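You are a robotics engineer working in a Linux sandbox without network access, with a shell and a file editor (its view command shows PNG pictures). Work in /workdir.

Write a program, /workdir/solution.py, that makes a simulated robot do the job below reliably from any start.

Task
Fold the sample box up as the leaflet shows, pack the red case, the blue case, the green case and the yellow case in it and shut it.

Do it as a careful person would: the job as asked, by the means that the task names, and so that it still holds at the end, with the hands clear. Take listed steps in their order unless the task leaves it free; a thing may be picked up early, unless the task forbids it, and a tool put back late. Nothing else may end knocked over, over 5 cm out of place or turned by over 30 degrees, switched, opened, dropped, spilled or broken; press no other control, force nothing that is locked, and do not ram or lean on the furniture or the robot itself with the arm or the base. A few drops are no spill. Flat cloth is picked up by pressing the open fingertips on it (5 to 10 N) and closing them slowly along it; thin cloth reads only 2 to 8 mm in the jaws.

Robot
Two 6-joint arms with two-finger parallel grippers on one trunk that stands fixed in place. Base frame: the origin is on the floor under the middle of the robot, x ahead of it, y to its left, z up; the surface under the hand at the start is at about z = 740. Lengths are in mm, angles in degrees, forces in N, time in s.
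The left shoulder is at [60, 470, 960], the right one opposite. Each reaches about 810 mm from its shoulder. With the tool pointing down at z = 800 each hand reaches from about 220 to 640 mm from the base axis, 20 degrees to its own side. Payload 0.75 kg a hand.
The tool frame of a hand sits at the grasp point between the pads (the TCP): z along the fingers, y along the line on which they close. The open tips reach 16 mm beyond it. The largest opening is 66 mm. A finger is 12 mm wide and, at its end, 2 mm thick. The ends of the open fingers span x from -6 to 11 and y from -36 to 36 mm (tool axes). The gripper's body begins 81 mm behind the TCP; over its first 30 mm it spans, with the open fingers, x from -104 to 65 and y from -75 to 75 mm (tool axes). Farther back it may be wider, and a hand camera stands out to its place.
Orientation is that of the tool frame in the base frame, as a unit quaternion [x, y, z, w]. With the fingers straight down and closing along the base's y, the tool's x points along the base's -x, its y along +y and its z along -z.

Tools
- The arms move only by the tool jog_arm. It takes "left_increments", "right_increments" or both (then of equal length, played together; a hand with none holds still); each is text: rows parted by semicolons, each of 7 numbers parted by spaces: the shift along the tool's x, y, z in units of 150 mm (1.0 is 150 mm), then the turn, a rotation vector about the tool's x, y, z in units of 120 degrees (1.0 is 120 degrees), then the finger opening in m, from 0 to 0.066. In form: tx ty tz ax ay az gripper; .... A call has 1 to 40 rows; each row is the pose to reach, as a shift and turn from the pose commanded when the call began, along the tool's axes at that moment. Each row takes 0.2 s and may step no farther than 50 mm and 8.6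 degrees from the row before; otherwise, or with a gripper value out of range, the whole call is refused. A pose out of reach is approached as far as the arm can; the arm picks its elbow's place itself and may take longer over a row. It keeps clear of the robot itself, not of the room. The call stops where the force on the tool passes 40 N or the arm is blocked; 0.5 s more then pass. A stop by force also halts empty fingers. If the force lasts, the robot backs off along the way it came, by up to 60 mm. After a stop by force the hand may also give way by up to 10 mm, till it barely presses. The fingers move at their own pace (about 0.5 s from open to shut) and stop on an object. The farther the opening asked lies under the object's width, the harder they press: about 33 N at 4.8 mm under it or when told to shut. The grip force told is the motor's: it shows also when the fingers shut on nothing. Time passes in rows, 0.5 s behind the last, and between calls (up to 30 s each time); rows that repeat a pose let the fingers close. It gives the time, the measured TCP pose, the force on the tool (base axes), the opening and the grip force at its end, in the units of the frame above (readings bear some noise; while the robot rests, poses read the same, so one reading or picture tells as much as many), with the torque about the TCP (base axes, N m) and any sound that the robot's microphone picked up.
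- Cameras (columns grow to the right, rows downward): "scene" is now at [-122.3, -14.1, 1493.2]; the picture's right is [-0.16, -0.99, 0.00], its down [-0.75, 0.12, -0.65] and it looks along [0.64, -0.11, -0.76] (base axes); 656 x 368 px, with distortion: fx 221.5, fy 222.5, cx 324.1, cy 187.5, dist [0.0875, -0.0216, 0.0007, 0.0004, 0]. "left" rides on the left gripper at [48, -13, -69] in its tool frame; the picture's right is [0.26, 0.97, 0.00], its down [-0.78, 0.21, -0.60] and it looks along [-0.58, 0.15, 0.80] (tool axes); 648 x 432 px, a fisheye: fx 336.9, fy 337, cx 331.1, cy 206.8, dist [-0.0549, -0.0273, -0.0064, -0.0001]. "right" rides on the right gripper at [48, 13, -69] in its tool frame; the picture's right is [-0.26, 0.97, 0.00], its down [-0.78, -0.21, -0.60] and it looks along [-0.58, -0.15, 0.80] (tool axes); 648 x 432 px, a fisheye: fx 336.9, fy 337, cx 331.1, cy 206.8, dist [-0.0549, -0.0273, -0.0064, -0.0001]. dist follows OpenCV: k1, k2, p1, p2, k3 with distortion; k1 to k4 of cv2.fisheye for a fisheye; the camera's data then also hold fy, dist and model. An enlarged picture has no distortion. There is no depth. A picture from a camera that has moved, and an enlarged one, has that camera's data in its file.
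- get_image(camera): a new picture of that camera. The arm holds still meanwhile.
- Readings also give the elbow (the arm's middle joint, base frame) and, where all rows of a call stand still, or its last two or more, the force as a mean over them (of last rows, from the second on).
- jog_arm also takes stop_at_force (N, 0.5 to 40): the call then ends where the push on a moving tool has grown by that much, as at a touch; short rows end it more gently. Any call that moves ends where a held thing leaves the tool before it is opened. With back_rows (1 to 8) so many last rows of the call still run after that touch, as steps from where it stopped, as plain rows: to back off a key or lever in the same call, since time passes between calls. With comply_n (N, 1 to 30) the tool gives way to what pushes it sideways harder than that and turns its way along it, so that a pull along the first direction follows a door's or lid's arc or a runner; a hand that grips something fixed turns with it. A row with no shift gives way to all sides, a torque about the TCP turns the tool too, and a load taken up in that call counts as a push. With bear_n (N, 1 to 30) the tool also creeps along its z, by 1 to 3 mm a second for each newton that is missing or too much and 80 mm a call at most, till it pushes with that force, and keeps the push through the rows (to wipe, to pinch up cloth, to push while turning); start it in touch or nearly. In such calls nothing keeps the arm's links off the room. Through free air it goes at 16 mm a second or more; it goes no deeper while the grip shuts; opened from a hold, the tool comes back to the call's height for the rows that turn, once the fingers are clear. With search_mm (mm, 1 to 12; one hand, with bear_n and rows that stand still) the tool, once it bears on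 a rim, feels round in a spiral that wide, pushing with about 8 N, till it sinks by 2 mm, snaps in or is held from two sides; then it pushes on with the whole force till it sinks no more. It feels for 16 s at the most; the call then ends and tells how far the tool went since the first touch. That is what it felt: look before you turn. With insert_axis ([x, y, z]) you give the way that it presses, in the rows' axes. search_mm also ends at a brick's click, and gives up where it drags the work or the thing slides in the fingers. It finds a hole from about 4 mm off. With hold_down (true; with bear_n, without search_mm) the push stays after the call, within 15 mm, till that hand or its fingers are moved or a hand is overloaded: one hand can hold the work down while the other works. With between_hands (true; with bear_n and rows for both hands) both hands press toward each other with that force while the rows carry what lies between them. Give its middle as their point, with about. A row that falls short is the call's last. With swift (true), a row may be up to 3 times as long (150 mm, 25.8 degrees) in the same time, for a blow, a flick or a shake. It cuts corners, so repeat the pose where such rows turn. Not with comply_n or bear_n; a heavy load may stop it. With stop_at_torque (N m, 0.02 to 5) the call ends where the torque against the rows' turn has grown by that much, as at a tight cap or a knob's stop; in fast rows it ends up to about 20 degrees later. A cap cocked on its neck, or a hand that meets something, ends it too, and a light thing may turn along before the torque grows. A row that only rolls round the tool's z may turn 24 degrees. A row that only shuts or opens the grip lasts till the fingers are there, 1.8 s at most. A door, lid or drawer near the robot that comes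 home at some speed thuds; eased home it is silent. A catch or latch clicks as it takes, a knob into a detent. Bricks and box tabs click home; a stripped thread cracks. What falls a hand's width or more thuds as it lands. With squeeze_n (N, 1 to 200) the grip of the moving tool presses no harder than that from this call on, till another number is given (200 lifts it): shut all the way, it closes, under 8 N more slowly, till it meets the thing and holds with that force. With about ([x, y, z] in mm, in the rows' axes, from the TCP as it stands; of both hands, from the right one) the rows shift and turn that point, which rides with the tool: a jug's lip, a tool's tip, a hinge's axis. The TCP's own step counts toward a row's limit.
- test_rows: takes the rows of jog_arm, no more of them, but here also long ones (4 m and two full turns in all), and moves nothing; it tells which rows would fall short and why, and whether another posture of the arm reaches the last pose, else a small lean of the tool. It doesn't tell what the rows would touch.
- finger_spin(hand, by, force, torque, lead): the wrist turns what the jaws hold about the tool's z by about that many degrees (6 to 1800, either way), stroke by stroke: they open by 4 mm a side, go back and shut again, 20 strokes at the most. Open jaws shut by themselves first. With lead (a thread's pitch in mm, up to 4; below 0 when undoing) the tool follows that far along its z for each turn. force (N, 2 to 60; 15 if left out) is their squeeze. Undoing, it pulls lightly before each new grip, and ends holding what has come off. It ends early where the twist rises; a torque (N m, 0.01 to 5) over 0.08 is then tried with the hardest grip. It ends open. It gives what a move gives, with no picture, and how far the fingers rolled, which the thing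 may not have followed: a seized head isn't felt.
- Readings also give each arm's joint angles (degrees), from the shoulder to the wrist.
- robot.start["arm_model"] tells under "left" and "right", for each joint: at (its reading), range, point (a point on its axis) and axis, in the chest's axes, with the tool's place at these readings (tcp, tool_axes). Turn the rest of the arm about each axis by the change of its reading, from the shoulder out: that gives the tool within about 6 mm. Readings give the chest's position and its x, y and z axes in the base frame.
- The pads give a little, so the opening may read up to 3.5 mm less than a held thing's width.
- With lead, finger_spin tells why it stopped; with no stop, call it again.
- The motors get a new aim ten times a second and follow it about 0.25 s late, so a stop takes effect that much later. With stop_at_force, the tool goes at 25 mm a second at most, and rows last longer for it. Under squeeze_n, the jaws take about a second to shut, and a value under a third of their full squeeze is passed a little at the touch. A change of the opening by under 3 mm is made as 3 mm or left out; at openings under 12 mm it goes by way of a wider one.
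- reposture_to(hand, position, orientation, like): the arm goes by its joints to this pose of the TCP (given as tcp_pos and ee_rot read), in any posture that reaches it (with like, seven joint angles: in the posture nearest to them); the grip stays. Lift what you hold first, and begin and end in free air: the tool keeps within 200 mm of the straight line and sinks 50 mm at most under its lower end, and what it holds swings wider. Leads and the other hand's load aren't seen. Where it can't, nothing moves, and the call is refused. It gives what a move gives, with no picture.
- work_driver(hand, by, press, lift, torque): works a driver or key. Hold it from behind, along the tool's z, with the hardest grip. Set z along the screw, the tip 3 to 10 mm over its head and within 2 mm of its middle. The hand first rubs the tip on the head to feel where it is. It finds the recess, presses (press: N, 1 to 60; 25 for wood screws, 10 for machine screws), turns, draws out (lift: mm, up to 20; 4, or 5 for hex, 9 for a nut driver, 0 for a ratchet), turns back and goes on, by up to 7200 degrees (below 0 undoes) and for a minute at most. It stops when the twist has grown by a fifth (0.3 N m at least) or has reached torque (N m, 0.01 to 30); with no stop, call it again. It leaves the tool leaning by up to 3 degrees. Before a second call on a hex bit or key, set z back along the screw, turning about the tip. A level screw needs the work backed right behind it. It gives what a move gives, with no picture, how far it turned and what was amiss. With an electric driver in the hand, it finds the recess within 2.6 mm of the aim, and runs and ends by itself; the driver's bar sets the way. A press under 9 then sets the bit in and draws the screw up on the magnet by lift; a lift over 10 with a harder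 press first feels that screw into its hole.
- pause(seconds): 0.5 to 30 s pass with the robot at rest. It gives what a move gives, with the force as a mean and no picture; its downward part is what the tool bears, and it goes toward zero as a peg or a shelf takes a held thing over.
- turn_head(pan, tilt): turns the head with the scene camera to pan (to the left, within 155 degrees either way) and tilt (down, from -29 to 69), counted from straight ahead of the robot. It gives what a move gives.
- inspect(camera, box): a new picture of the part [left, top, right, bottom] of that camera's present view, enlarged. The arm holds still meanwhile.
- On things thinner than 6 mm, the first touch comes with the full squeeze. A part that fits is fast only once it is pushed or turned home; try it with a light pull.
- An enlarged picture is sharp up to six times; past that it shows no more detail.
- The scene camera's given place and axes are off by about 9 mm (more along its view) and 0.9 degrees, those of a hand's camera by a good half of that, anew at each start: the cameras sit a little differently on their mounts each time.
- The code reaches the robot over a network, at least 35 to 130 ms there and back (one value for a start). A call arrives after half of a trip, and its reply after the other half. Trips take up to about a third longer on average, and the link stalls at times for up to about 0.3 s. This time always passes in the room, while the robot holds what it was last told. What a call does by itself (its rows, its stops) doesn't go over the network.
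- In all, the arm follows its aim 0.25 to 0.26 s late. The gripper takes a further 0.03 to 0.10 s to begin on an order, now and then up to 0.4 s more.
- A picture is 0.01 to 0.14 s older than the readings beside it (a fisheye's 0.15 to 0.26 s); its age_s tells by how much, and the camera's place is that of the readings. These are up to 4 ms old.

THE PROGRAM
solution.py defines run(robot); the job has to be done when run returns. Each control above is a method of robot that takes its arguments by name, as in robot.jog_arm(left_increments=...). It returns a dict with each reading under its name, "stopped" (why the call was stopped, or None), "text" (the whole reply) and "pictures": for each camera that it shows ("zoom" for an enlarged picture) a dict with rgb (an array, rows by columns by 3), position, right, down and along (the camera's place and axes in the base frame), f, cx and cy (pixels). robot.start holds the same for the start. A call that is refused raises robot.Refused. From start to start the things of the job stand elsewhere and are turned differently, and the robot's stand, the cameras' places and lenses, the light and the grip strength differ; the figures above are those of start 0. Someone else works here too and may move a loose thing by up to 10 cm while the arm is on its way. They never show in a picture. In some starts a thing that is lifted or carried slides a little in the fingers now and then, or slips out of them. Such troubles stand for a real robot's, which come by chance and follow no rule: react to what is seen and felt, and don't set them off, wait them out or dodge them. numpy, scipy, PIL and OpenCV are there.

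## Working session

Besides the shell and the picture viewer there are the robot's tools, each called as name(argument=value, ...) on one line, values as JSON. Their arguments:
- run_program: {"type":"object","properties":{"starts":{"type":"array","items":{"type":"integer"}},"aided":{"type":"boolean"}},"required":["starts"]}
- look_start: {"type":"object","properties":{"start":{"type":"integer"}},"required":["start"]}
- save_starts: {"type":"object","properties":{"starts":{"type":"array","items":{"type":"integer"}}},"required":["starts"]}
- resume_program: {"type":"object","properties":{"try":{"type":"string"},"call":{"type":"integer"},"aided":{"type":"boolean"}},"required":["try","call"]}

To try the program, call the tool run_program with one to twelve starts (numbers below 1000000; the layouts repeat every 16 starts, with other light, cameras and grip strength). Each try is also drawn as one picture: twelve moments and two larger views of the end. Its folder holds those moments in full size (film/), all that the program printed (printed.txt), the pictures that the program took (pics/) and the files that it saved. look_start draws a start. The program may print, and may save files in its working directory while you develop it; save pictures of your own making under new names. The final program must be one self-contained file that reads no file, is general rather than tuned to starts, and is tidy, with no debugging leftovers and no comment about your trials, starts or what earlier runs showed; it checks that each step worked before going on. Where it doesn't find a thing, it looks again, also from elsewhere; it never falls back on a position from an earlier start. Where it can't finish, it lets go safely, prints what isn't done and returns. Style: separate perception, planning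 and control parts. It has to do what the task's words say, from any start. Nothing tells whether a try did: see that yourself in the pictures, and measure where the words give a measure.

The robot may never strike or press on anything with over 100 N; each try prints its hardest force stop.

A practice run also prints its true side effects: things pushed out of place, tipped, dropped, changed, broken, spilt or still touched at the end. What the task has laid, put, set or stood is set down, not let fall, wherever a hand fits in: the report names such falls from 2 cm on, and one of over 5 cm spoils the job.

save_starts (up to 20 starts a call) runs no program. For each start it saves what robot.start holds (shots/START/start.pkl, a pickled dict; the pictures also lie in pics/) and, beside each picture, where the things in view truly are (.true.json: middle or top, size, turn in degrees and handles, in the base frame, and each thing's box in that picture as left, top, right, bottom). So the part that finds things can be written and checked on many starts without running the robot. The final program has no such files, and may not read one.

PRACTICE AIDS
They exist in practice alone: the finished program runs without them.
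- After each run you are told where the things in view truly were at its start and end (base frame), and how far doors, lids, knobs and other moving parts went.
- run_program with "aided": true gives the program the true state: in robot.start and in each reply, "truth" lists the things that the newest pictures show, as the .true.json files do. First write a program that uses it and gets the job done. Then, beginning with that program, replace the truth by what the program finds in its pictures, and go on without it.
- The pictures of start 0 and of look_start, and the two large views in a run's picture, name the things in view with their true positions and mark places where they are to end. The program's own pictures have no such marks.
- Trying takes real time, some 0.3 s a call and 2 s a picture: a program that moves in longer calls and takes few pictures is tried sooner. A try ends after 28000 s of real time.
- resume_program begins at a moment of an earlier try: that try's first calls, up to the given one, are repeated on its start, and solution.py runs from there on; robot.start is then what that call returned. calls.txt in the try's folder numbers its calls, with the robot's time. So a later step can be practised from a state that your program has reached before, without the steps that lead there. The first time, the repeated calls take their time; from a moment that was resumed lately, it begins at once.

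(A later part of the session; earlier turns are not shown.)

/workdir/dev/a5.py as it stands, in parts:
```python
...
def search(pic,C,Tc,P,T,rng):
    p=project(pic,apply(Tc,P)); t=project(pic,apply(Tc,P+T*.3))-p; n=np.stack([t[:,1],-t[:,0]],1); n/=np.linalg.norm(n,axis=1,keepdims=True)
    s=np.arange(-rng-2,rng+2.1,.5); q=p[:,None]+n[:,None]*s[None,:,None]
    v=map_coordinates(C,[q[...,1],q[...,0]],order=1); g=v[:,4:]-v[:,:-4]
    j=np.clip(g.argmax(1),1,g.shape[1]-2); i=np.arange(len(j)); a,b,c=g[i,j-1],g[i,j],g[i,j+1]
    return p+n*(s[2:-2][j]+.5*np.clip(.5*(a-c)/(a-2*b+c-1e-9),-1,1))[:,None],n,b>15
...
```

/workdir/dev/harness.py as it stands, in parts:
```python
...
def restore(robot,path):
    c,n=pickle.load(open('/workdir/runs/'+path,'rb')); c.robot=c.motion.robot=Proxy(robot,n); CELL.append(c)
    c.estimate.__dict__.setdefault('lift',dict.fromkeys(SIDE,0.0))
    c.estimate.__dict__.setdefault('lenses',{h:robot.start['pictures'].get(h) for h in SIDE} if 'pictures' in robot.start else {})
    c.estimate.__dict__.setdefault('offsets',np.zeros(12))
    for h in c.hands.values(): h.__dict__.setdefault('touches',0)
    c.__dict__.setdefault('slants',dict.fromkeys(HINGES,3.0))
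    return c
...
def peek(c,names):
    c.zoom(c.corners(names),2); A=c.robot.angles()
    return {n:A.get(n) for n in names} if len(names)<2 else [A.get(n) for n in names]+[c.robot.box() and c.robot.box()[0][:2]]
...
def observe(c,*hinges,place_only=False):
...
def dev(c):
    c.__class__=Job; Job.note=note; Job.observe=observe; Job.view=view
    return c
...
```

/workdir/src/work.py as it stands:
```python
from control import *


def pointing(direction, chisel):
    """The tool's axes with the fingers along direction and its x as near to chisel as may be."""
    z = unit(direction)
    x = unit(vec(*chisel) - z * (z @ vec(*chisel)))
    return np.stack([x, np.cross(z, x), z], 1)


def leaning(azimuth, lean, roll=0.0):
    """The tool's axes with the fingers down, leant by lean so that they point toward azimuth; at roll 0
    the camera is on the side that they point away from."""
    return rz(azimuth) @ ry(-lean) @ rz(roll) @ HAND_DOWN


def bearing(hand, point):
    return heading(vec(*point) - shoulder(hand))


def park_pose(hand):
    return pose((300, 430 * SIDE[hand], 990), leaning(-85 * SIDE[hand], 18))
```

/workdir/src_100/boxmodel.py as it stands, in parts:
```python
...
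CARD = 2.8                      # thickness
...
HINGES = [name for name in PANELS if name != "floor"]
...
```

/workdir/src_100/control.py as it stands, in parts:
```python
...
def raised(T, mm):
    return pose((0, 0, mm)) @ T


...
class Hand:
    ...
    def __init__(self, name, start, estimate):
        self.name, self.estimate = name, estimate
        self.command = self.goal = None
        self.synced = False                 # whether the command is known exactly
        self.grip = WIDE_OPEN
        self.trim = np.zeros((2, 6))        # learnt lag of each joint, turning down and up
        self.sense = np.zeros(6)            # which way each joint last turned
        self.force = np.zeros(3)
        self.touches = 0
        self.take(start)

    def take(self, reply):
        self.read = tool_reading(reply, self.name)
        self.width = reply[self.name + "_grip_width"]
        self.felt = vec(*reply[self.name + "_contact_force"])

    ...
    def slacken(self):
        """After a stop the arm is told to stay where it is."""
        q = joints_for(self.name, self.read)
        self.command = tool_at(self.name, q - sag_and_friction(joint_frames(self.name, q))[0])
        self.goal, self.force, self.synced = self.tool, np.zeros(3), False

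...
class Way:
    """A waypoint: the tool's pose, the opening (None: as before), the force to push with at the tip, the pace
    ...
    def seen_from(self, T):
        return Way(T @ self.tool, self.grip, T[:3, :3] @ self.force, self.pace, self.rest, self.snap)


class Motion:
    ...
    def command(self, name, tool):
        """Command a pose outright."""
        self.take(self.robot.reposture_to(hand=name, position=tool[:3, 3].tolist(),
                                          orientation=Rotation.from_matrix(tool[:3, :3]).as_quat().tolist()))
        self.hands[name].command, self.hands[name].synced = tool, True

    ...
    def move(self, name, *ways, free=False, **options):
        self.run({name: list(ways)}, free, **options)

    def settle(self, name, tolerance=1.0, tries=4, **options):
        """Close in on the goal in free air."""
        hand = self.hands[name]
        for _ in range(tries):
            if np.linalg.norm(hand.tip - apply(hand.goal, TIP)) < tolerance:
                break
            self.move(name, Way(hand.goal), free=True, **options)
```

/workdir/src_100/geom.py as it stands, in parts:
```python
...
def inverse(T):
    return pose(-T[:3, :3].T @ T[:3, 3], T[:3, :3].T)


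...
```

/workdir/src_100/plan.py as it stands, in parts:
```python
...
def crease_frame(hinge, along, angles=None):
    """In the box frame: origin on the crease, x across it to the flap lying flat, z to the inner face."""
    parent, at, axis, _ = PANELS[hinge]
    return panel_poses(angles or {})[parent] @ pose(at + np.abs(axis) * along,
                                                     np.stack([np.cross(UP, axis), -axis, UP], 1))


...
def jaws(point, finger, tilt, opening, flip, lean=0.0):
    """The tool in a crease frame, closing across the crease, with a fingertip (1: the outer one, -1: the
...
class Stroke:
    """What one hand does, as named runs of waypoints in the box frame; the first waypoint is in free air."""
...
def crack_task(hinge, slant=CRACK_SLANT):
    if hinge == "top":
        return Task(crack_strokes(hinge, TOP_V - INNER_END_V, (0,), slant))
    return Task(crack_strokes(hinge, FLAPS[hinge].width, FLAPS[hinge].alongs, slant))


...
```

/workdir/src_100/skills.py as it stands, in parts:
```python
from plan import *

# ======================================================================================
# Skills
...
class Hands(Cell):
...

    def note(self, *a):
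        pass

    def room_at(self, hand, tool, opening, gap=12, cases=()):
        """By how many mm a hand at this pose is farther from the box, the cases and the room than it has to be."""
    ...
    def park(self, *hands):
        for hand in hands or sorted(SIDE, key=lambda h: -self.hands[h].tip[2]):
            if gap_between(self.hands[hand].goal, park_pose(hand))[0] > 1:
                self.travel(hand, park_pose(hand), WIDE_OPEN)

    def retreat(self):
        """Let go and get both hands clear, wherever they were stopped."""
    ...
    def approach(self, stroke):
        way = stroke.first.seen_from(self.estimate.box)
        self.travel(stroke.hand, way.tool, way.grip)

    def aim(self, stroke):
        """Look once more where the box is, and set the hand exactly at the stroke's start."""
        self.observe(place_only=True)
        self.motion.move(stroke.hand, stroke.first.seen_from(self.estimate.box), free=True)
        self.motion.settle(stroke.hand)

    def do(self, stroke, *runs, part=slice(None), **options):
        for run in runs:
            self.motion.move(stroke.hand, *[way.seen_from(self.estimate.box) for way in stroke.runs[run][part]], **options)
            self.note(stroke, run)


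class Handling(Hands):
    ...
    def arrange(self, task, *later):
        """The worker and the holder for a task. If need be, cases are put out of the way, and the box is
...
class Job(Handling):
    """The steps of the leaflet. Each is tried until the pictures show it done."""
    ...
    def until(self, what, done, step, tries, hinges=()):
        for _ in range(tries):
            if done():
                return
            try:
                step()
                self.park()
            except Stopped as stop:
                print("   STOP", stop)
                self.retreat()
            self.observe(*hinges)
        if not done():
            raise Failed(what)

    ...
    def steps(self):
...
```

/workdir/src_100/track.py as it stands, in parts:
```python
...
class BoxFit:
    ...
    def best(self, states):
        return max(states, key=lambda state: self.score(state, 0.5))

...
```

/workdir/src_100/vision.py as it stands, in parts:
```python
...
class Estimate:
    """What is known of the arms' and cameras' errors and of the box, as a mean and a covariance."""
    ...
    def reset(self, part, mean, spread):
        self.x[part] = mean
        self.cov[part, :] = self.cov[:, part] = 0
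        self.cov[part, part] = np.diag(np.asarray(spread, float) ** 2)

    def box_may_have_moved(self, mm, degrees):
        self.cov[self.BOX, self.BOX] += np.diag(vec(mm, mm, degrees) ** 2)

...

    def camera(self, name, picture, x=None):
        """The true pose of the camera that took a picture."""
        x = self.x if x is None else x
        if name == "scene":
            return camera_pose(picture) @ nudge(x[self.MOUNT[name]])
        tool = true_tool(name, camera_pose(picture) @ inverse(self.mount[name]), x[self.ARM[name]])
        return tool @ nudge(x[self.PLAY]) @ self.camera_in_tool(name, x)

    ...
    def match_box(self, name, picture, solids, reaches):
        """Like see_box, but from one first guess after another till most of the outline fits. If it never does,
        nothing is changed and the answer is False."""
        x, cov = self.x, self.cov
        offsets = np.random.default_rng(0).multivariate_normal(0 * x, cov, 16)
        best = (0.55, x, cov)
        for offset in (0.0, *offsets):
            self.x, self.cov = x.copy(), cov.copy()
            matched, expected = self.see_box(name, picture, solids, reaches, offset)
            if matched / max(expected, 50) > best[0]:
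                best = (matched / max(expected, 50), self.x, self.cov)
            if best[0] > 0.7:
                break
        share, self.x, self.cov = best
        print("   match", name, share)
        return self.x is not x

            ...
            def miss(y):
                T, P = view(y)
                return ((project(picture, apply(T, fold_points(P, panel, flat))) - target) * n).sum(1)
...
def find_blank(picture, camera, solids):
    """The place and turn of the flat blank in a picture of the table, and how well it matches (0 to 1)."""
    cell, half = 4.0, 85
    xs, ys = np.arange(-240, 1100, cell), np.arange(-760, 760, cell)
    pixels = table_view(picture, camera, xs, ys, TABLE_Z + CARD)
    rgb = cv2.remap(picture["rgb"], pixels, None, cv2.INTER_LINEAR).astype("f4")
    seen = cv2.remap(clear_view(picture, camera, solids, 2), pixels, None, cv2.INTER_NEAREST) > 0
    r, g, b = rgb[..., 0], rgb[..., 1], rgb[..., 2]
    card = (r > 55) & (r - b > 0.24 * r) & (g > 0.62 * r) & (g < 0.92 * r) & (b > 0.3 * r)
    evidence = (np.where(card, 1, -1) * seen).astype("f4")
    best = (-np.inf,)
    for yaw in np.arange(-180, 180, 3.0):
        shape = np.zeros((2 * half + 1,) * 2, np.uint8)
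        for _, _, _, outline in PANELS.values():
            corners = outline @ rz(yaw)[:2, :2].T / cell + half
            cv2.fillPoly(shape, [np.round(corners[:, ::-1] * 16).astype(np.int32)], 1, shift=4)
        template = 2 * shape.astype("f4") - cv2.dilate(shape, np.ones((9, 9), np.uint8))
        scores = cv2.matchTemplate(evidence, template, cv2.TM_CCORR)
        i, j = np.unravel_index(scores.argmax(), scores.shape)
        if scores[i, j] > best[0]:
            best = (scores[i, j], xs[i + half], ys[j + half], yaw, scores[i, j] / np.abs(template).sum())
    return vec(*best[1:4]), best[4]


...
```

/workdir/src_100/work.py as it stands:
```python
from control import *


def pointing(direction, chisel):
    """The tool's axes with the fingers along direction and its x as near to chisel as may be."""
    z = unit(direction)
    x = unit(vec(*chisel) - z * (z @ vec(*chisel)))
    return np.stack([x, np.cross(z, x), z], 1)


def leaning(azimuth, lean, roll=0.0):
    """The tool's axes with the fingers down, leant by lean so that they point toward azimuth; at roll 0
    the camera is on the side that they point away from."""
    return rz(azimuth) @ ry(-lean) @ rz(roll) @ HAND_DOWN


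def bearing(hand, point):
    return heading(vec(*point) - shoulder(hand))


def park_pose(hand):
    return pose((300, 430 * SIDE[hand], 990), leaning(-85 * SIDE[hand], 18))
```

```bash
cd /workdir; sed -n 115,130p runs/089_start14/out.txt | cut -c1-200; sed -n 445,470p runs/089_start14/calls.txt | cut -c1-200; ls runs/089_start14 | grep -v cp_; grep -h "   grip \|   put " runs/089*/out.txt runs/09*/out.txt runs/100*/out.txt | cut -c1-100 | paste - - | head -50; sed -n 1,5p runs/089_start14/printed.txt; grep -h -A12 "== lid" runs/100_start9/out.txt | cut -c1-180; tail -32 runs/100_start9/out.txt | cut -c1-180
```

```text
sync [375.  10.   1.] tilt 0 front:89 top:80 inner:99
   r press tip [ -3.2 -74.7  47.1] off [-3.2 -2.6 -0.8] F [-0.3  0.1 21.2] w 18.9 0.1  
   r leave tip [ -1.  -71.6  79.4] off [-1.   0.5  6.5] F [ 0.9  0.2 -1. ] w 18.9 0.0  
sync [375.  10.   1.] tilt 0 front:89 top:90 inner:89
CHECKPOINT front call 448
== red t 802.4
   grip red right 40.0 [ 0.1  2.5 -0.1]
   STOP stopped in row 10 (right hand): the held thing left the tool; the commanded pose is now the measured one
sync [375.  10.   1.] tilt 0 
Traceback (most recent call last):
  File "/workdir/dev/harness.py", line 48, in run
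    try: f(robot)
         ~^^^^^^^
  File "solution.py", line 5, in run
    c=dev(Job(Proxy(robot))); CELL.append(c); c.survey(); checkpoint(c,'survey'); go(c)
                                                                                  ~~^^^
445 802.8 s inspect
446 803.0 s inspect
447 803.2 s inspect
448 803.3 s inspect
449 810.2 s jog_arm
450 810.3 s get_image
451 811.5 s jog_arm
452 812.3 s jog_arm
453 813.2 s jog_arm
454 814.0 s jog_arm
455 814.8 s jog_arm
456 816.2 s jog_arm
457 818.2 s jog_arm
458 821.6 s jog_arm
459 822.4 s reposture_to
460 823.2 s reposture_to
461 825.9 s jog_arm
462 827.1 s jog_arm
463 835.4 s jog_arm
464 835.5 s inspect
465 835.7 s inspect
466 835.8 s inspect
467 836.0 s inspect
calls.txt
data.pkl
film
film.png
out.txt
pics
printed.txt
solution.py
   grip green left 39.8 [-0.7  0.3  0.7]	   put 39.8 [-3.3  0.4 -1.2] [-0.5  1.1  3.6]
   grip yellow left 39.8 [0.4 0.7 1.4]	   put 39.8 [-1.2  0.5 -0.1] [-1.3 -0.4  6.7]
   grip red right 39.8 [ 0.1 -0.9 -0.2]	   put 39.8 [-1.9 -2.8 -0.1] [-1.3 -3.2  7.7]
   grip blue right 39.8 [-0.2  0.3 -0.5]	   put 39.8 [-1.1 -2.6 -1.4] [-0.4 -0.2  4.9]
   grip green left 39.8 [ 2.3 -0.4  1.2]	   put 39.8 [-0.7  2.  -1.3] [-1.   0.6  8.5]
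   grip yellow left 39.8 [-1.   0.1 -0.8]	   put 39.8 [-0.5  1.1 -1.3] [-0.7  1.1  4.3]
   grip red right 40.0 [ 0.1  2.5 -0.1]	   grip red right 39.9 [-0.9 -0.1 -0.3]
   put 39.9 [0.7 0.1 0.2] [-0.9  0.9  6.8]	   grip blue right 39.9 [ 0.3 -1.  -0.5]
   put 39.9 [ 0.4 -0.9  0.9] [-0.4 -1.   8.7]	   grip green left 39.9 [-0.8  0.2  0.4]
   put 39.9 [ 0.   0.6 -0.2] [-1.7  0.8  6.3]	   grip yellow left 0.0 [ 0.6  0.7 -1.7]
   grip yellow left 39.9 [-0.7  0.1 -2.1]	   put 39.9 [-0.9  1.5 -2.3] [ 0.  -0.7  6.5]
   grip red right 40.0 [-0.2 -0.2 -0.7]	   put 40.0 [-3.9 -0.1 -1.9] [ 0.6 -0.1  4.9]
   grip red right 40.0 [ 2.6 -2.2  1.2]	   put 40.0 [-1.3 -1.8 -1.9] [0.6 0.1 6. ]
   grip blue right 40.0 [ 0.9 -1.4  0.6]	   put 40.0 [-0.8 -2.3 -2.2] [-0.5 -0.8  2.8]
   grip green left 40.0 [ 0.6 -0.2 -0.2]	   put 40.0 [-3.3  2.8 -2.2] [-3.6  3.7  7. ]
   grip yellow left 40.0 [ 0.2 -2.4  1.9]	   put 40.0 [-2.   3.7 -2.1] [-1.4  3.1  7.7]
   grip green left 40.0 [ 2.3  0.4 -0.1]	   put 40.0 [-2.8 -0.4 -1. ] [0.7 0.3 6.1]
   grip red right 40.0 [2.  0.6 1.8]	   put 40.0 [-1.4  0.9 -2. ] [ 1.  -0.1  0.3]
   grip green left 39.9 [ 0.7 -1.1  0.2]	   put 39.9 [-1.4  0.4 -2.1] [-0.6  0.4  5.6]
   grip yellow left 40.0 [-0.5 -1.4  0.9]	   put 40.0 [-2.5 -0.3 -1.1] [-1.6  1.   5.9]
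   grip red right 40.0 [ 1.1 -0.3  0.5]	   put 40.0 [-0.  -1.7 -1.2] [-0.9 -1.3  8.6]
   grip blue right 40.0 [-0.3  0.5  0.4]	   put 40.0 [-1.5 -2.4 -1.5] [1.  1.5 5.7]
   grip green left 39.7 [ 1.   1.2 -0.3]	   put 39.7 [-1.2  3.  -1.2] [-1.7  2.7  7.4]
   grip yellow left 40.0 [ 0.   0.4 -0.7]	   put 40.0 [-1.5  2.7 -2.9] [-1.3  1.7  4.9]
   grip red right 40.0 [-1.4  3.  -0.7]	   put 40.0 [-2.4 -1.  -1.8] [0.2 0.1 1. ]
   grip yellow left 39.9 [ 0.9 -0.7 -0.6]	   put 39.9 [-2.5  0.7  0.4] [-2.1 -1.   8.6]
   grip green left 40.0 [-0.4  1.1  1.3]	   put 40.0 [-1.4  1.2 -1.2] [ 0.  -1.1  0.6]
   grip green left 39.9 [-0.1 -0.6  0. ]	   put 39.9 [-0.5  0.1 -0.1] [-1.2  0.4  7.2]
   grip blue right 40.0 [ 1.4  1.4 -0.1]	   put 40.0 [-1.4  0.4 -0.3] [-0.7  0.4  7.7]
   grip red right 40.0 [ 0.4 -0.9 -0.9]	   put 40.0 [-1.3 -1.8 -1.2] [ 0.9 -1.8  6.9]
   grip blue right 40.0 [ 0.  -1.3 -0.8]	   put 40.0 [-2.  -1.3  0.6] [1.2 0.  8.9]
   grip green left 40.0 [-0.1 -1.   0.6]	   put 40.0 [-1.1  0.9  1.7] [-1.4  2.  12.9]
   grip yellow left 40.0 [-1.2  1.3 -2.9]	   put 40.0 [-0.7  3.1 -3.2] [-1.   1.7  6.6]
   grip yellow left 39.9 [ 2.6 -1.6  0.9]	   put 39.9 [-2.2 -0.1 -0.1] [-2.6  0.3  9.4]
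   grip red right 39.9 [-0.  -1.  -0.7]	   put 39.9 [-1.6 -1.  -0.3] [-2.6 -1.9  6.9]
   grip blue right 39.9 [ 0.5 -0.9 -0.2]	   put 39.9 [ 0.3 -1.1  0.5] [ 0.2 -1.   6.6]
   grip green left 39.9 [ 2.  -0.8  1.4]	   put 39.9 [-1.   2.6 -4.1] [-2.   3.   5.2]
   grip yellow left 39.9 [-0.9  0.1  0.2]	   put 39.9 [-1.8  2.1 -3.6] [1.2 0.  6. ]
   grip green left 40.0 [ 3.2 -0.2  1.2]	   put 40.0 [-2.9  0.9 -2.2] [-0.7  1.2  4.4]
   grip blue right 0.0 [-1.8 -0.9 -0.6]	   grip blue right 40.0 [ 3.1  0.5 -0.2]
   put 40.0 [-3.2 -0.1 -0.7] [-1.4 -0.2  3.9]	   grip red right 40.0 [-0.   0.1 -1.1]
   put 40.0 [-3.1 -2.2 -0. ] [-3.3 -3.7  9.5]	   grip blue right 40.0 [4.  0.3 0.5]
   put 40.0 [-0.9 -1.2  1. ] [-2.8 -3.5 10.6]	   grip green left 40.0 [-0.3  1.4 -1.3]
   put 40.0 [ 0.1  3.5 -1.3] [-1.2  2.1  3.2]	   grip yellow left 40.0 [ 0.8 -1.6 -0.4]
   put 40.0 [-0.6  2.3  0.3] [-0.6  2.  10.3]	   grip green left 39.9 [-1.2  0.5 -1. ]
   put 39.9 [-2.7 -0.6 -1.3] [-0.4  0.7  1.5]	   grip red right 39.9 [2.1 1.2 1.1]
   put 39.9 [-1.9 -1.5 -2.1] [-0.2 -1.1  6.5]	   grip blue right 39.9 [-1.  -0.8 -1.4]
   put 39.9 [-1.2 -2.3 -3.4] [ 0.1 -0.9  3.5]	   grip green left 39.9 [ 0.5 -0.5  1.5]
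   put 39.9 [-0.8  1.3 -1.1] [-0.8  1.9  7.4]	   grip yellow left 39.9 [ 1.4 -0.3  2.1]
   put 39.9 [ 0.2  1.9 -1.8] [-1.6  1.6  5. ]	   grip red right 39.8 [ 1.1  1.2 -0.8]
== lid t 1906.7
   r press tip [ -3.1 -12.3   2.3] off [-3.1 -2.3 -0.5] F [ 0.8 -2.2 20.9] w 0.0 25.9  
   l pinch tip [ 7.4 -1.4 17.2] off [-1.3 -1.4 -0.8] F [3.2 0.4 3. ] w 2.0 33.6  
   l lift tip [-5.5 -0.8 74.5] off [-0.7 -0.8  0.4] F [-1.5 -2.  -0.3] w 2.0 33.2  
   l leave tip [  0.   -1.3 109.3] off [-0.8 -1.3  0.6] F [ 0.8  0.6 -0.8] w 29.6 0.0  
   r leave tip [ -4.  -11.7  15.8] off [-4.  -1.7 -2. ] F [ 1.5  1.2 -0.7] w 0.0 25.8  
sync 1080 [384. -40.   2.] err [ 0.8 -0.3  0.5]  back:4/6 lid:1/-1 flap:62/63
   r press tip [ -2.2 -13.    2.6] off [-2.2 -3.  -0.2] F [ 0.  -2.2 19.1] w 0.0 23.2  
   l fold tip [-40.    0.8 189.5] off [ 0.7  0.8 -1.9] F [ 4.2  1.1 -0.7] w 65.9 0.4  
   l leave tip [189.3   0.8 218.2] off [ 0.4  0.8 -0.4] F [-0.  -0.3 -1.2] w 65.9 0.0  
   r leave tip [ 0.2 -9.4 20. ] off [0.2 0.6 2.2] F [-0.3  0.6 -1.1] w 0.0 23.2  
sync 1108 [384. -40.   2.] err [-0.2 -0.3  0.5]  back:40/40 lid:1/0 flap:64/63
   r press tip [-6.9 -1.8 46.5] off [-1.9 -1.8  0. ] F [ 0.8  0.7 17. ] w 0.0 24.8  
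CHECKPOINT flap call 1055
== lid t 1906.7
   r press tip [ -3.1 -12.3   2.3] off [-3.1 -2.3 -0.5] F [ 0.8 -2.2 20.9] w 0.0 25.9  
   l pinch tip [ 7.4 -1.4 17.2] off [-1.3 -1.4 -0.8] F [3.2 0.4 3. ] w 2.0 33.6  
   l lift tip [-5.5 -0.8 74.5] off [-0.7 -0.8  0.4] F [-1.5 -2.  -0.3] w 2.0 33.2  
   l leave tip [  0.   -1.3 109.3] off [-0.8 -1.3  0.6] F [ 0.8  0.6 -0.8] w 29.6 0.0  
   r leave tip [ -4.  -11.7  15.8] off [-4.  -1.7 -2. ] F [ 1.5  1.2 -0.7] w 0.0 25.8  
sync 1080 [384. -40.   2.] err [ 0.8 -0.3  0.5]  back:4/6 lid:1/-1 flap:62/63
   r press tip [ -2.2 -13.    2.6] off [-2.2 -3.  -0.2] F [ 0.  -2.2 19.1] w 0.0 23.2  
   l fold tip [-40.    0.8 189.5] off [ 0.7  0.8 -1.9] F [ 4.2  1.1 -0.7] w 65.9 0.4  
   l leave tip [189.3   0.8 218.2] off [ 0.4  0.8 -0.4] F [-0.  -0.3 -1.2] w 65.9 0.0  
   r leave tip [ 0.2 -9.4 20. ] off [0.2 0.6 2.2] F [-0.3  0.6 -1.1] w 0.0 23.2  
sync 1108 [384. -40.   2.] err [-0.2 -0.3  0.5]  back:40/40 lid:1/0 flap:64/63
   r press tip [-6.9 -1.8 46.5] off [-1.9 -1.8  0. ] F [ 0.8  0.7 17. ] w 0.0 24.8  
   l fold tip [-70.   -1.6  91. ] off [ 2.6 -1.6 -1.6] F [3.5 1.3 0.8] w 0.0 25.2  
   r off tip [38.9 -0.2 52.6] off [-1.1 -0.2  0.1] F [ 2.2 -1.8  0.6] w 0.0 25.3  
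   l low tip [-78.3  -1.2  80.6] off [ 1.3 -1.2 -0.5] F [2.4 1.1 2.5] w 0.0 25.1  
sync 1124 [383. -43.   2.] err [ 0.2 -0.9  0.7]  be-:84/91 back:89/91 lid:68/65
   lid short 4.0
sync 1130 [384. -43.   2.] err [ 0.6 -0.9  0.7]  back:89/91 lid:71/68
   lid short 0.72
   r brace tip [-10.4   0.2  49.2] off [ 2.6  0.2 -3.3] F [ 4.1 -1.7 -1.6] w 0.0 25.4  
   l tuck tip [-78.3  -1.4  75. ] off [-1.7 -1.7  3.1] F [2.3 2.  5.4] w 0.0 25.0  
   l tuck tip [-78.5  -1.3  71.9] off [-1.9 -1.6  4. ] F [2.3 1.  5.4] w 0.0 24.6  
   l tuck tip [-77.8  -1.3  66. ] off [-1.2 -1.6  2.1] F [3.8 1.6 5.7] w 0.0 25.1  
   l tuck tip [-77.1  -1.1  60.4] off [-0.5 -1.4  0.5] F [2.2 0.9 3.7] w 0.0 25.6  
   r leave tip [25.2  0.7 66.2] off [ 0.2  0.7 -0.3] F [-1.2  2.4 -1.7] w 0.0 25.5  
   l press tip [-79.4   0.9  43.5] off [ 1.6  0.9 -4.1] F [-1.1 -0.5  8.1] w 0.0 25.2  
   l leave tip [-68.5   0.8 106.9] off [ 0.5  0.8 -0.7] F [-2.6 -1.3 -2.1] w 0.0 24.8  
sync 1149 [384. -41.   2.] err [-0.4 -0.   0.7]  back:87/87 lid:96/95 flap:71/84 top:101/90 be+:82/90
CHECKPOINT lid call 1149
CHECKPOINT end call 1149
```

```bash
cd /workdir; python3 - <<'E'
import re
for f in ('control','skills','vision'):
    p=f'src/{f}.py'; L=open(p).read().split('\n')
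    L=[l+'  # dev' if (re.match(r'\s+print\(',l) or 'self.note(' in l) and not l.endswith('# dev') else l for l in L]
    open(p,'w').write('\n'.join(L))
s=open('src/skills.py').read()
s=s.replace('''    def note(self, *a):
        pass

''','')
s=s.replace('''            except Stopped as stop:
                print("   STOP", stop)  # dev
''','''            except Stopped:
                print("   STOP", sys.exc_info()[1])  # dev
''').replace('from plan import *\n','from plan import *\nimport sys  # dev\n')
open('src/skills.py','w').write(s)
E
cat > src/main.py <<'E'
from skills import *


def run(robot):
    job = Job(robot)
    todo = [("looking round", job.survey)] + job.steps()
    try:
        while todo:
            todo[0][1]()
            todo.pop(0)
    except (Failed, robot.Refused) as reason:
        print(f"Stopped: {reason}. Not done: {', '.join(name for name, _ in todo)}.")
        try:
            job.retreat()
        except (Failed, robot.Refused):
            print("The hands could not be taken clear.")
E
cat > build.py <<'E'
import re, ast, builtins, sys
parts=[]
for f in 'geom armmodel boxmodel vision track control work plan skills main'.split():
    L=[l for l in open(f'/workdir/src/{f}.py').read().split('\n') if not re.match(r'from \w+ import \*',l) and not l.endswith('# dev')]
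    parts.append('\n'.join(L).strip('\n'))
text=open('/workdir/src/head.txt').read()+'\n\n\n'.join(parts)+'\n'
open('/workdir/built.py','w').write(text)
tree=ast.parse(text)
names=[n.id for n in ast.walk(tree) if isinstance(n,ast.Name) and isinstance(n.ctx,ast.Load)]+[n.attr for n in ast.walk(tree) if isinstance(n,ast.Attribute) and isinstance(n.ctx,ast.Load)]
defs=[n.name for n in ast.walk(tree) if isinstance(n,(ast.FunctionDef,ast.ClassDef))]+[n.id for n in ast.walk(tree) if isinstance(n,ast.Name) and isinstance(n.ctx,ast.Store)]+[n.attr for n in ast.walk(tree) if isinstance(n,ast.Attribute) and isinstance(n.ctx,ast.Store)]
print('unused:',sorted({d for d in defs if d not in names and not d.startswith('_') and d!='run'}))
known=set(defs)|set(dir(builtins))|{a.arg for n in ast.walk(tree) if isinstance(n,ast.arguments) for a in n.args+n.kwonlyargs+[x for x in (n.vararg,n.kwarg) if x]}|{(a.asname or a.name) for n in ast.walk(tree) if isinstance(n,(ast.Import,ast.ImportFrom)) for a in n.names}|{n.name for n in ast.walk(tree) if isinstance(n,ast.ExceptHandler)}
print('unknown:',sorted({n.id for n in ast.walk(tree) if isinstance(n,ast.Name) and n.id not in known}))
print(len(text.split('\n')),'lines; longest',max(map(len,text.split('\n'))))
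exec(compile(text,'built','exec'),{})
E
cat > src/head.txt <<'E'
"""Folds the sample box as its leaflet shows, packs the four cases in it and shuts it.

The file goes from models (geometry, arms, box) over perception, control and planning to the skills that join them.
The arms' and cameras' errors are learnt from the flat blank first. From then on the place and the hinge angles of
the box are fitted to pictures after every stroke, and each step is repeated until they show it done.
"""
E
python3 build.py
```

```text
unused: ['box_may_have_moved', 'expect', 'felt', 'match', 'pointing', 'share', 'synced']
unknown: []
2393 lines; longest 144
```

```bash
cd /workdir; python3 - <<'E'
import re,glob
for f in sorted(glob.glob('runs/100*/out.txt')):
    L=open(f).read().split('\n'); step=None
    for i,l in enumerate(L):
        if l.startswith('=='): step=l.split(' t ')[0][3:]
        if ' tilt tip' in l:
            p=L[i-1]; s=next(x for x in L[i:] if x.startswith('sync'))
            a=re.search(r'(?:%s):(-?\d+)/(-?\d+)'%re.escape(step if step!='front' else 'top'),s)
            def g(l):
                v=re.findall(r'\[([^\]]*)\]',l); return [[float(x) for x in t.split()] for t in v[:3]], float(re.search(r' w ([\d.]+)',l).group(1)), float(re.search(r' w [\d.]+ ([\d.]+)',l).group(1))
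            (t0,o0,F0),w0,g0=g(p); (t1,o1,F1),w1,g1=g(l)
            print(f[9:-8],'%-6s'%step,l[3],'%3s'%(a.group(2) if a else '?'),'| off %5.1f %5.1f %4.1f F %5.1f %5.1f %4.0f w %.1f g %4.1f'%(*o0,*F0,w0,g0),'| off %5.1f %5.1f %4.1f F %5.1f %4.0f w %.1f g %4.1f'%(*o1,F1[0],F1[2],w1,g1))
E
```

```text
start11 side+  r   0 | off  -0.3  -3.1 -1.1 F   0.7   1.2   22 w 54.5 g  6.9 | off  -7.6  -2.8 -6.1 F  -5.5   27 w 28.1 g  0.0
start11 side+  r  19 | off   2.1  -1.6 -0.6 F   2.8   2.4   23 w 54.1 g  5.7 | off   2.2  -3.4  0.3 F   7.9   15 w 49.2 g  5.8
start11 side-  r   4 | off   4.3   3.1 -0.6 F  -1.6  -1.6   25 w 53.1 g  0.1 | off  -3.1   2.7 -5.5 F  -1.8   16 w 27.4 g  0.1
start11 side-  r  15 | off   6.3  -0.6 -0.3 F   1.3  -1.5   30 w 53.1 g  0.0 | off   9.9  -1.0 -1.0 F   8.4   24 w 42.2 g  6.3
start11 front  r   8 | off   3.5   0.9 -1.6 F  -0.9  -0.8   28 w 52.8 g  0.0 | off   4.4   1.4  0.8 F   5.4   24 w 49.8 g  5.2
start11 front  r  11 | off   4.7  -2.3 -0.9 F   1.8  -3.6   32 w 52.5 g  0.1 | off   5.5  -1.7  0.3 F   7.2   27 w 47.5 g  7.3
start11 wing-  l  24 | off   3.1  -1.2  0.3 F   1.3  -1.4   32 w 53.8 g  1.7 | off   1.8  -1.3 -0.4 F   4.1   26 w 46.5 g  6.7
start11 wing+  l   1 | off   1.8   2.6 -1.2 F   3.1  -3.0   23 w 53.1 g  1.5 | off  -6.9   2.2 -7.1 F  -1.9   22 w 26.7 g  0.1
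start11 wing+  l   5 | off   2.5   2.5 -0.8 F   3.4  -3.0   23 w 53.5 g  0.8 | off  -6.9   2.4 -6.8 F  -0.9   20 w 27.1 g  0.1
start11 wing+  l  24 | off   2.7   0.8 -0.1 F   1.8  -0.8   21 w 53.1 g  1.2 | off   3.0   2.5 -2.3 F   4.7   20 w 40.9 g  5.3
start11 flap   l  26 | off   3.8   3.1 -0.1 F   2.1   5.4   32 w 56.1 g  9.9 | off   1.7   4.1 -0.5 F   6.0   27 w 48.2 g  5.1
start4 side+  r   0 | off   2.1  -2.1  1.0 F   3.7   3.3   21 w 55.4 g  7.8 | off  -5.2  -3.3 -6.7 F  -3.3   24 w 28.7 g  0.1
start4 side+  r  16 | off   2.6  -3.0 -0.5 F   1.2   1.6   23 w 52.5 g  0.1 | off  -0.1  -4.8 -3.9 F  -6.0   25 w 37.4 g  0.1
start4 side-  r  19 | off   3.5   2.7 -2.2 F   0.9   2.2   27 w 52.5 g  0.5 | off   3.4   1.1  0.5 F   6.3   28 w 49.0 g  6.2
start4 front  r  11 | off   3.0   0.2 -1.8 F   2.2  -0.7   28 w 55.4 g  6.4 | off   2.6   0.1  1.5 F   6.8   29 w 52.4 g  5.6
start4 wing-  l   4 | off   4.5  -2.3  0.3 F   2.3  -3.2   34 w 54.6 g  4.9 | off  -4.3  -2.5 -6.0 F  -2.0   16 w 27.5 g  0.0
start4 wing-  l  27 | off   0.4  -3.2 -0.5 F   0.9  -2.6   31 w 55.9 g  8.7 | off  -0.9  -2.9 -0.3 F   3.5   28 w 47.9 g  6.3
start4 wing+  l   0 | off   0.7   2.1 -1.7 F   1.6  -2.0   24 w 55.3 g  6.2 | off  -7.8   0.8 -7.1 F  -6.7   24 w 25.7 g  0.1
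start4 wing+  l   0 | off   2.3   2.3 -1.0 F  -0.2  -2.2   24 w 53.7 g  1.4 | off  -6.3   1.8 -7.0 F  -3.4   26 w 24.8 g  0.0
start4 wing+  l   0 | off   2.9   1.5 -0.7 F   1.3  -2.3   28 w 52.9 g  0.2 | off  -6.4   2.2 -6.0 F   1.7   20 w 27.9 g  0.1
start4 wing+  l   0 | off   3.7   1.1 -0.1 F   3.3  -2.1   25 w 53.4 g  1.3 | off  -6.9   1.8 -6.7 F  -3.0   23 w 25.7 g  0.1
start4 wing+  l   8 | off   3.0   0.5  0.3 F   4.5  -4.8   22 w 53.4 g  0.8 | off  -5.5   3.1 -7.0 F   1.5   17 w 25.8 g  0.1
start4 wing+  l  25 | off   3.0   1.5 -0.0 F   4.2  -3.8   21 w 53.4 g  1.6 | off   1.9   5.8 -3.1 F   7.6   17 w 38.1 g  5.6
start4 flap   l   1 | off   2.4   1.4 -0.7 F   0.2   0.6   28 w 52.9 g  1.0 | off  -4.1   2.2 -6.8 F  -3.7   14 w 25.2 g  0.1
start4 flap   l   1 | off   6.3  -0.1 -0.4 F   0.9   1.4   31 w 52.9 g  0.0 | off  -0.2   0.6 -6.9 F  -1.0   12 w 25.3 g  0.0
start4 flap   l  26 | off   1.0   2.5 -0.9 F   1.5   1.8   27 w 55.3 g  5.9 | off  -0.6   2.4 -0.2 F   1.6   25 w 47.8 g  4.8
start5 side+  r  18 | off  -2.4  -0.0 -3.6 F  -1.4  -0.2   22 w 52.8 g  0.0 | off  -0.3  -0.9  0.3 F   1.9   26 w 47.7 g  4.0
start5 side-  r  19 | off   2.1   1.3  0.0 F   3.0   3.4   36 w 52.5 g  0.1 | off   2.6   1.9  0.2 F   6.5   27 w 48.3 g  7.6
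start5 front  r   8 | off   3.6  -2.5 -0.8 F   1.7  -3.4   30 w 54.3 g  4.9 | off   4.3  -3.4  0.6 F   4.8   29 w 51.0 g  4.7
start5 wing-  l   7 | off   3.2  -0.7 -0.3 F   0.8  -0.7   28 w 55.8 g  9.9 | off  -4.4  -1.0 -5.8 F  -1.7   18 w 29.4 g  0.1
start5 wing-  l  27 | off   6.3  -0.8 -0.1 F   2.2  -2.9   29 w 53.1 g  1.4 | off   6.6  -1.0 -2.1 F   4.0   24 w 42.3 g  6.3
start5 wing+  l   0 | off   2.1   2.4 -1.7 F  -1.0  -0.0   24 w 53.1 g  0.0 | off  -5.0   1.4 -7.2 F  -3.3   23 w 25.8 g  0.1
start5 wing+  l   3 | off   2.3   0.9 -0.7 F   0.4  -0.6   23 w 52.8 g  0.2 | off  -6.1   0.1 -6.9 F  -1.7   20 w 25.8 g  0.0
start5 wing+  l  24 | off   4.2   0.2 -0.6 F   1.8  -2.0   24 w 52.5 g  0.0 | off   3.2   1.9 -1.5 F   3.5   23 w 42.6 g  6.0
start5 flap   l  26 | off   3.0  -0.1 -0.8 F   2.0   1.3   29 w 55.8 g  9.1 | off   0.3  -1.2  0.4 F   6.6   26 w 48.0 g  8.1
start9 side+  r   5 | off   2.0  -1.0 -0.8 F   1.9   2.3   21 w 52.6 g  0.8 | off  -5.6  -2.2 -5.9 F  -0.6   18 w 28.9 g  0.1
start9 side+  r  19 | off   3.1  -0.7 -0.4 F   2.6   2.6   20 w 54.2 g  1.8 | off   4.4  -3.1 -1.5 F   7.6   20 w 44.5 g  5.9
start9 side-  r   0 | off   0.5   2.6 -2.1 F  -0.4   0.8   25 w 54.6 g  6.9 | off  -7.1   3.1 -7.2 F  -2.5   16 w 27.3 g  0.2
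start9 side-  r   0 | off   2.3   2.7 -1.5 F   1.8   1.8   28 w 55.0 g  6.8 | off  -7.0   2.7 -6.9 F  -3.5   15 w 27.3 g  0.1
start9 side-  r   2 | off   4.5   1.7 -0.9 F  -0.2   1.5   30 w 53.4 g  0.7 | off  -2.7   1.6 -7.0 F  -1.4   16 w 26.1 g  0.1
start9 side-  r  21 | off   0.2   1.8 -1.0 F   0.5   1.3   25 w 55.0 g  7.1 | off   0.5   1.5  0.3 F   4.4   26 w 49.5 g  5.4
start9 front  r  10 | off   4.5  -0.5 -0.5 F   3.2  -2.6   31 w 55.8 g  7.6 | off   4.5  -0.6  0.9 F   7.2   28 w 51.9 g  7.3
start9 wing-  l   1 | off   3.6  -2.7 -0.6 F   1.6  -3.4   29 w 53.0 g  0.2 | off  -3.6  -4.1 -5.9 F  -1.7   16 w 28.9 g  0.0
start9 wing-  l   0 | off   1.7  -1.5 -1.2 F   0.4  -0.7   27 w 55.8 g  6.7 | off  -6.7  -2.5 -7.1 F  -2.8   15 w 25.7 g  0.0
start9 wing-  l   0 | off   3.5  -3.1 -0.6 F   1.4  -3.5   34 w 55.4 g  8.6 | off  -4.8  -3.9 -6.5 F  -2.8   16 w 28.1 g  0.0
start9 wing-  l   0 | off   5.0  -1.1 -0.3 F   2.3  -2.4   33 w 53.0 g  1.8 | off  -2.0  -2.1 -6.7 F  -0.9   16 w 26.5 g  0.1
start9 wing-  l   0 | off   0.9  -3.2 -1.0 F   1.3  -2.6   26 w 56.2 g  8.8 | off  -6.6  -4.1 -6.4 F  -3.7   16 w 27.7 g  0.0
start9 wing-  l   0 | off   2.0  -0.5 -0.8 F   1.3   0.0   26 w 55.8 g  7.7 | off  -5.2  -2.1 -6.4 F  -2.2   14 w 28.5 g  0.0
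start9 wing-  l   1 | off   4.2  -0.6 -0.3 F   1.8  -0.4   26 w 53.0 g  0.8 | off  -2.3  -2.3 -7.0 F  -3.0   12 w 25.4 g  0.2
start9 wing-  l   1 | off   8.5  -0.8 -0.1 F   4.0  -2.8   31 w 53.8 g  3.5 | off   0.7  -1.7 -6.5 F   1.5   16 w 27.7 g  0.0
start9 wing-  l   1 | off   1.7  -0.2 -1.0 F   2.1   1.5   23 w 54.6 g  6.4 | off  -5.0  -2.0 -6.6 F  -3.5   15 w 26.5 g  0.2
start9 wing-  l   1 | off   3.5  -2.4 -0.6 F   2.6  -1.7   29 w 55.0 g  6.4 | off  -4.7  -3.5 -7.0 F  -3.6   15 w 26.1 g  0.1
start9 wing-  l   9 | off   6.0  -1.7 -0.3 F   4.0  -3.7   31 w 54.6 g  3.6 | off  -1.6  -2.7 -6.0 F  -1.1   16 w 29.2 g  0.0
start9 wing-  l  31 | off   1.5  -1.8 -1.0 F   2.6  -2.7   26 w 55.0 g  7.6 | off  -0.6  -3.3 -1.0 F   2.5   26 w 44.9 g  5.7
start9 wing+  l   0 | off   1.7   0.7 -1.6 F   3.3  -3.7   20 w 55.4 g  6.3 | off  -8.1  -1.1 -7.0 F  -0.5   16 w 25.0 g  0.1
start9 wing+  l   0 | off   1.6   1.8 -1.4 F   5.2  -4.3   22 w 52.6 g  0.1 | off  -7.9   0.4 -6.5 F   1.5   14 w 25.7 g  0.0
start9 wing+  l   6 | off   3.1   1.1 -0.6 F   4.1  -3.0   21 w 53.4 g  1.0 | off  -7.0   0.5 -6.5 F  -4.1   23 w 26.5 g  0.0
start9 wing+  l  25 | off   3.4  -0.8 -0.2 F   3.0  -2.7   20 w 53.8 g  1.5 | off   1.8   1.0 -2.2 F   6.0   21 w 41.0 g  5.4
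start9 flap   l  24 | off   2.1   0.0 -0.5 F  -0.7   0.3   26 w 53.0 g  0.5 | off   2.8  -0.3 -0.4 F   2.1   23 w 44.5 g  5.0
```

```bash
cd /workdir; python3 - <<'E'
import re
s=open('src/vision.py').read()
a=s.index('    def box_may_have_moved'); b=s.index('    def camera(self, name, picture, x=None)')
s=s[:a]+s[b:]
s=s.replace('''        share, self.x, self.cov = best
        print("   match", name, share)  # dev
''','''        self.x, self.cov = best[1:]
        print("   match", name, best[0])  # dev
''')
s=s.replace('''The place and turn of the flat blank in a picture of the table, and how well it matches (0 to 1).''','''The place and turn of the flat blank in a picture of the table, and how well it matches (up to 1).''')
open('src/vision.py','w').write(s)
s=open('src/work.py').read()
a=s.index('def pointing'); b=s.index('def leaning')
s=s[:a]+s[b:]
open('src/work.py','w').write(s)
s=open('src/control.py').read()
s=s.replace('''        self.synced = False                 # whether the command is known exactly
''','').replace('''self.goal, self.force, self.synced = self.tool, np.zeros(3), False''','self.goal, self.force = self.tool, np.zeros(3)').replace('''self.hands[name].command, self.hands[name].synced = tool, True''','self.hands[name].command = tool')
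s=s.replace('''        self.felt = vec(*reply[self.name + "_contact_force"])''','''        self.felt = vec(*reply[self.name + "_contact_force"])  # dev''')
open('src/control.py','w').write(s)
s=open('dev/harness.py').read()
s=s.replace("CELL=[]\n",'''CELL=[]
def _expect(self,hinge,angle,spread):
    i=self.ANGLES.start+HINGES.index(hinge); self.reset(slice(i,i+1),angle,[spread])
Estimate.expect=_expect
''',1)
open('dev/harness.py','w').write(s)
E
grep -h "^blank" runs/09*/out.txt runs/100*/out.txt | cut -c1-80 | head -20
cat > solution.py <<'E'
import sys; sys.path.insert(0,'/workdir/dev')
from harness import *
def probe(c,hinge,base,slant=3,squeeze=7.5,pace=3,hard=31,to=6,edge=55,flip=None,lean=0,along=None,close=33):
    width=FLAPS[hinge].width; hand=base.hand
    R=(inverse(base.frame)@base.first.tool)[:3,:3]; f=int(np.sign(R[0,1])) if flip is None else flip*int(np.sign(R[0,1]))
    frame=base.frame if along is None else crease_frame(hinge,along)
    light,hd=(0,0,-10),(0,0,-hard)
    def at(opening,from_edge,t=-slant): return jaws((width-from_edge,CARD/2),-1,t,opening,f,lean)
    e=edge
    s=Stroke(hand,frame,hover=[Way(raised(at(e+10,e+5),9),e+10)],
        press=[Way(at(e+10,e+5),force=light,pace=4,rest=1),Way(at(e+3,e+5),e-2,light,pace=2,rest=3),Way(at(e-2,e),force=hd,pace=2,rest=2)],
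        grip=[Way(at(e-2,e),e-22,hd,rest=3)],tilt=[Way(at(e-2,e,to),force=hd,pace=pace)],
        leave=[Way(at(e+7,e,3),e+10,(0,0,-4),pace=8),Way(raised(at(e+9,e+3,0),12),pace=12)])
    H=c.hands[hand]; B=c.estimate.box
    c.motion.move(hand,s.first.seen_from(B),free=True); c.motion.settle(hand)
    def go(run,**o): c.motion.move(hand,*[w.seen_from(B) for w in s.runs[run]],**o)
    def tl():
        R=(inverse(B@s.frame)@H.tool)[:3,:3]; return '%5.1f/%4.1f'%(np.degrees(np.arcsin(R[2,1]*f)),np.degrees(np.arcsin(R[2,0])))
    go('press',squeeze_n=200); m=s.miss('press',inverse(B)@H.tool); w0=H.width; t0=tl()
    go('grip',squeeze_n=squeeze); w1=H.width; g1=c.motion.reply[hand+'_grasp_force']; t1=tl()
    go('tilt'); w2=H.width; t2=tl(); a=peek(c,[hinge])[hinge]
    go('leave')
    return 'off %4.1f %4.1f %4.1f w %.1f %.1f(%.0f) %.1f t %s %s %s -> %s'%(*m,w0,w1,g1,w2,t0,t1,t2,a)
@guarded
def run(robot):
    c=dev(restore(robot,'100_start9/cp_624.pkl'))
    for hinge in ('wing-','wing+'):
        base,_=c.arrange(crack_task(hinge)); c.approach(base); c.aim(base)
        for v in [{},dict(squeeze=11),dict(squeeze=15),dict(pace=1),dict(pace=8),dict(hard=22),dict(hard=22,squeeze=11),dict(hard=15),dict(edge=48),dict(edge=48,squeeze=11),dict(edge=43),dict(edge=43,hard=22),dict(lean=4),dict(lean=-4),{}]:
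            try: print(hinge,'%-28s'%' '.join(f'{k}={x}' for k,x in v.items()),probe(c,hinge,base,**v))
            except Stopped as e: print(hinge,v,'STOP'); c.retreat(); c.approach(base)
            c.observe(place_only=True)
        c.park()
E
```

```text
blank [492. -32.  18.] 0.92 [426, 44]
blank [328. -96.   0.] 0.8 [302, 52]
blank [ 364. -140.   30.] 0.78 [328, 49]
blank [464. -76.   3.] 0.86 [445, 63]
blank [388. -40.   9.] 0.8 [363, 57]
blank [328. -96.   0.] 0.8 [303, 50]
blank [ 364. -140.   30.] 0.78 [328, 49]
blank [ 456.  152. -180.] 0.8 [64, 422]
blank [388. -40.   9.] 0.8 [365, 53]
blank [328. -96.   0.] 0.8 [302, 52]
blank [ 364. -140.   30.] 0.78 [327, 49]
blank [ 456.  152. -180.] 0.8 [64, 422]
```

resume_program(try="100_start9", call=624, aided=true)

```text
start 9: the program ran to its end; ended at 1596 s after 285 calls; force stops 1, the hardest at 40 N; side effects: none; picture: runs/101_start9/film.png
truly, at the start (base frame, mm): sample box middle [451.0, 26.0, 741.0], turned 5.0 degrees; red case middle [479.0, -271.0, 749.0], turned -61.0 degrees; sample box inside top [451.0, 28.0, 743.0], turned 5.0 degrees; blue case middle [523.0, -348.0, 749.0], turned -63.0 degrees; green case middle [418.0, 445.0, 749.0], turned 20.0 degrees; yellow case middle [337.0, 381.0, 749.0], turned -50.0 degrees; sample box left back ear middle [330.0, 116.0, 741.0], turned to 0.0 degrees (shut 90.0, open 0.0); sample box left lid wing middle [332.0, 214.0, 741.0], turned to 0.0 degrees (shut 90.0, open 0.0); sample box back wall middle [443.0, 125.0, 741.0], turned to -0.0 degrees (shut 90.0, open 0.0); sample box left front ear middle [345.0, -84.0, 741.0], turned to -0.0 degrees (shut 90.0, open 0.0); sample box left side middle [337.0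, 17.0, 741.0], turned to 0.0 degrees (shut 90.0, open 0.0); sample box lid middle [436.0, 219.0, 741.0], turned to 0.0 degrees (shut 90.0, open 0.0); sample box lid flap middle [429.0, 308.0, 741.0], turned to 0.0 degrees (shut 90.0, open 0.0); sample box front wall middle [459.0, -73.0, 741.0], turned to -0.0 degrees (shut 90.0, open 0.0); sample box wall top middle [461.0, -98.0, 741.0], turned to -0.0 degrees (shut 90.0, open 0.0); sample box inner wall middle [463.0, -124.0, 741.0], turned to 0.0 degrees (shut 90.0, open 0.0)
truly, at the end (base frame, mm): sample box middle [371.0, -38.0, 742.0], turned 4.0 degrees; red case middle [407.0, -59.0, 752.0], turned 5.0 degrees; sample box inside top [371.0, -36.0, 743.0], turned 4.0 degrees; blue case middle [334.0, -62.0, 752.0], turned 5.0 degrees; green case middle [405.0, -9.0, 752.0], turned 5.0 degrees; yellow case middle [330.0, -13.0, 752.0], turned -88.0 degrees; sample box lid flap middle [350.0, 244.0, 742.0], turned to 0.7 degrees (shut 90.0, open 0.0); sample box lid middle [357.0, 155.0, 742.0], turned to 0.0 degrees (shut 90.0, open 0.0); sample box left lid wing middle [253.0, 150.0, 742.0], turned to 0.8 degrees (shut 90.0, open 0.0); sample box wall top middle [376.0, -111.0, 787.0], turned to 88.5 degrees (shut 90.0, open 0.0); sample box left front ear middle [313.0, -115.0, 764.0], turned to 89.6 degrees (shut 90.0, open 0.0); sample box right lid wing middle [460.0, 165.0, 742.0], turned to 0.1 degrees (shut 90.0, open 0.0); sample box front wall middle [376.0, -114.0, 764.0], turned to 89.3 degrees (shut 90.0, open 0.0); sample box inner wall middle [376.0, -107.0, 765.0], turned to 90.6 degrees (shut 90.0, open 0.0); sample box back wall middle [363.0, 61.0, 741.0], turned to -0.0 degrees (shut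 90.0, open 0.0)
truly, parts that move: sample box left back ear turns from 90 (shut) to 0 (open) degrees: 0 at the start, -21 to 156.4 on the way, 91.2 at the end; sample box left lid wing turns from 90 (shut) to 0 (open) degrees: 0 at the start, -0.2 to 13.9 on the way, 0.8 at the end; sample box back wall turns from 90 (shut) to 0 (open) degrees: -0 at the start, -0.4 to 0.2 on the way, -0 at the end; sample box left front ear turns from 90 (shut) to 0 (open) degrees: -0 at the start, -20.6 to 141.8 on the way, 89.6 at the end; sample box left side turns from 90 (shut) to 0 (open) degrees: 0 at the start, 0 to 145.4 on the way, 89.1 at the end; sample box lid turns from 90 (shut) to 0 (open) degrees: 0 at the start, -0.1 to 0.3 on the way, 0 at the end; sample box lid flap turns from 90 (shut) to 0 (open) degrees: 0 at the start, 0 to 0.8 on the way, 0.7 at the end; sample box front wall turns from 90 (shut) to 0 (open) degrees: -0 at the start, -0.2 to 90.5 on the way, 89.3 at the end
```

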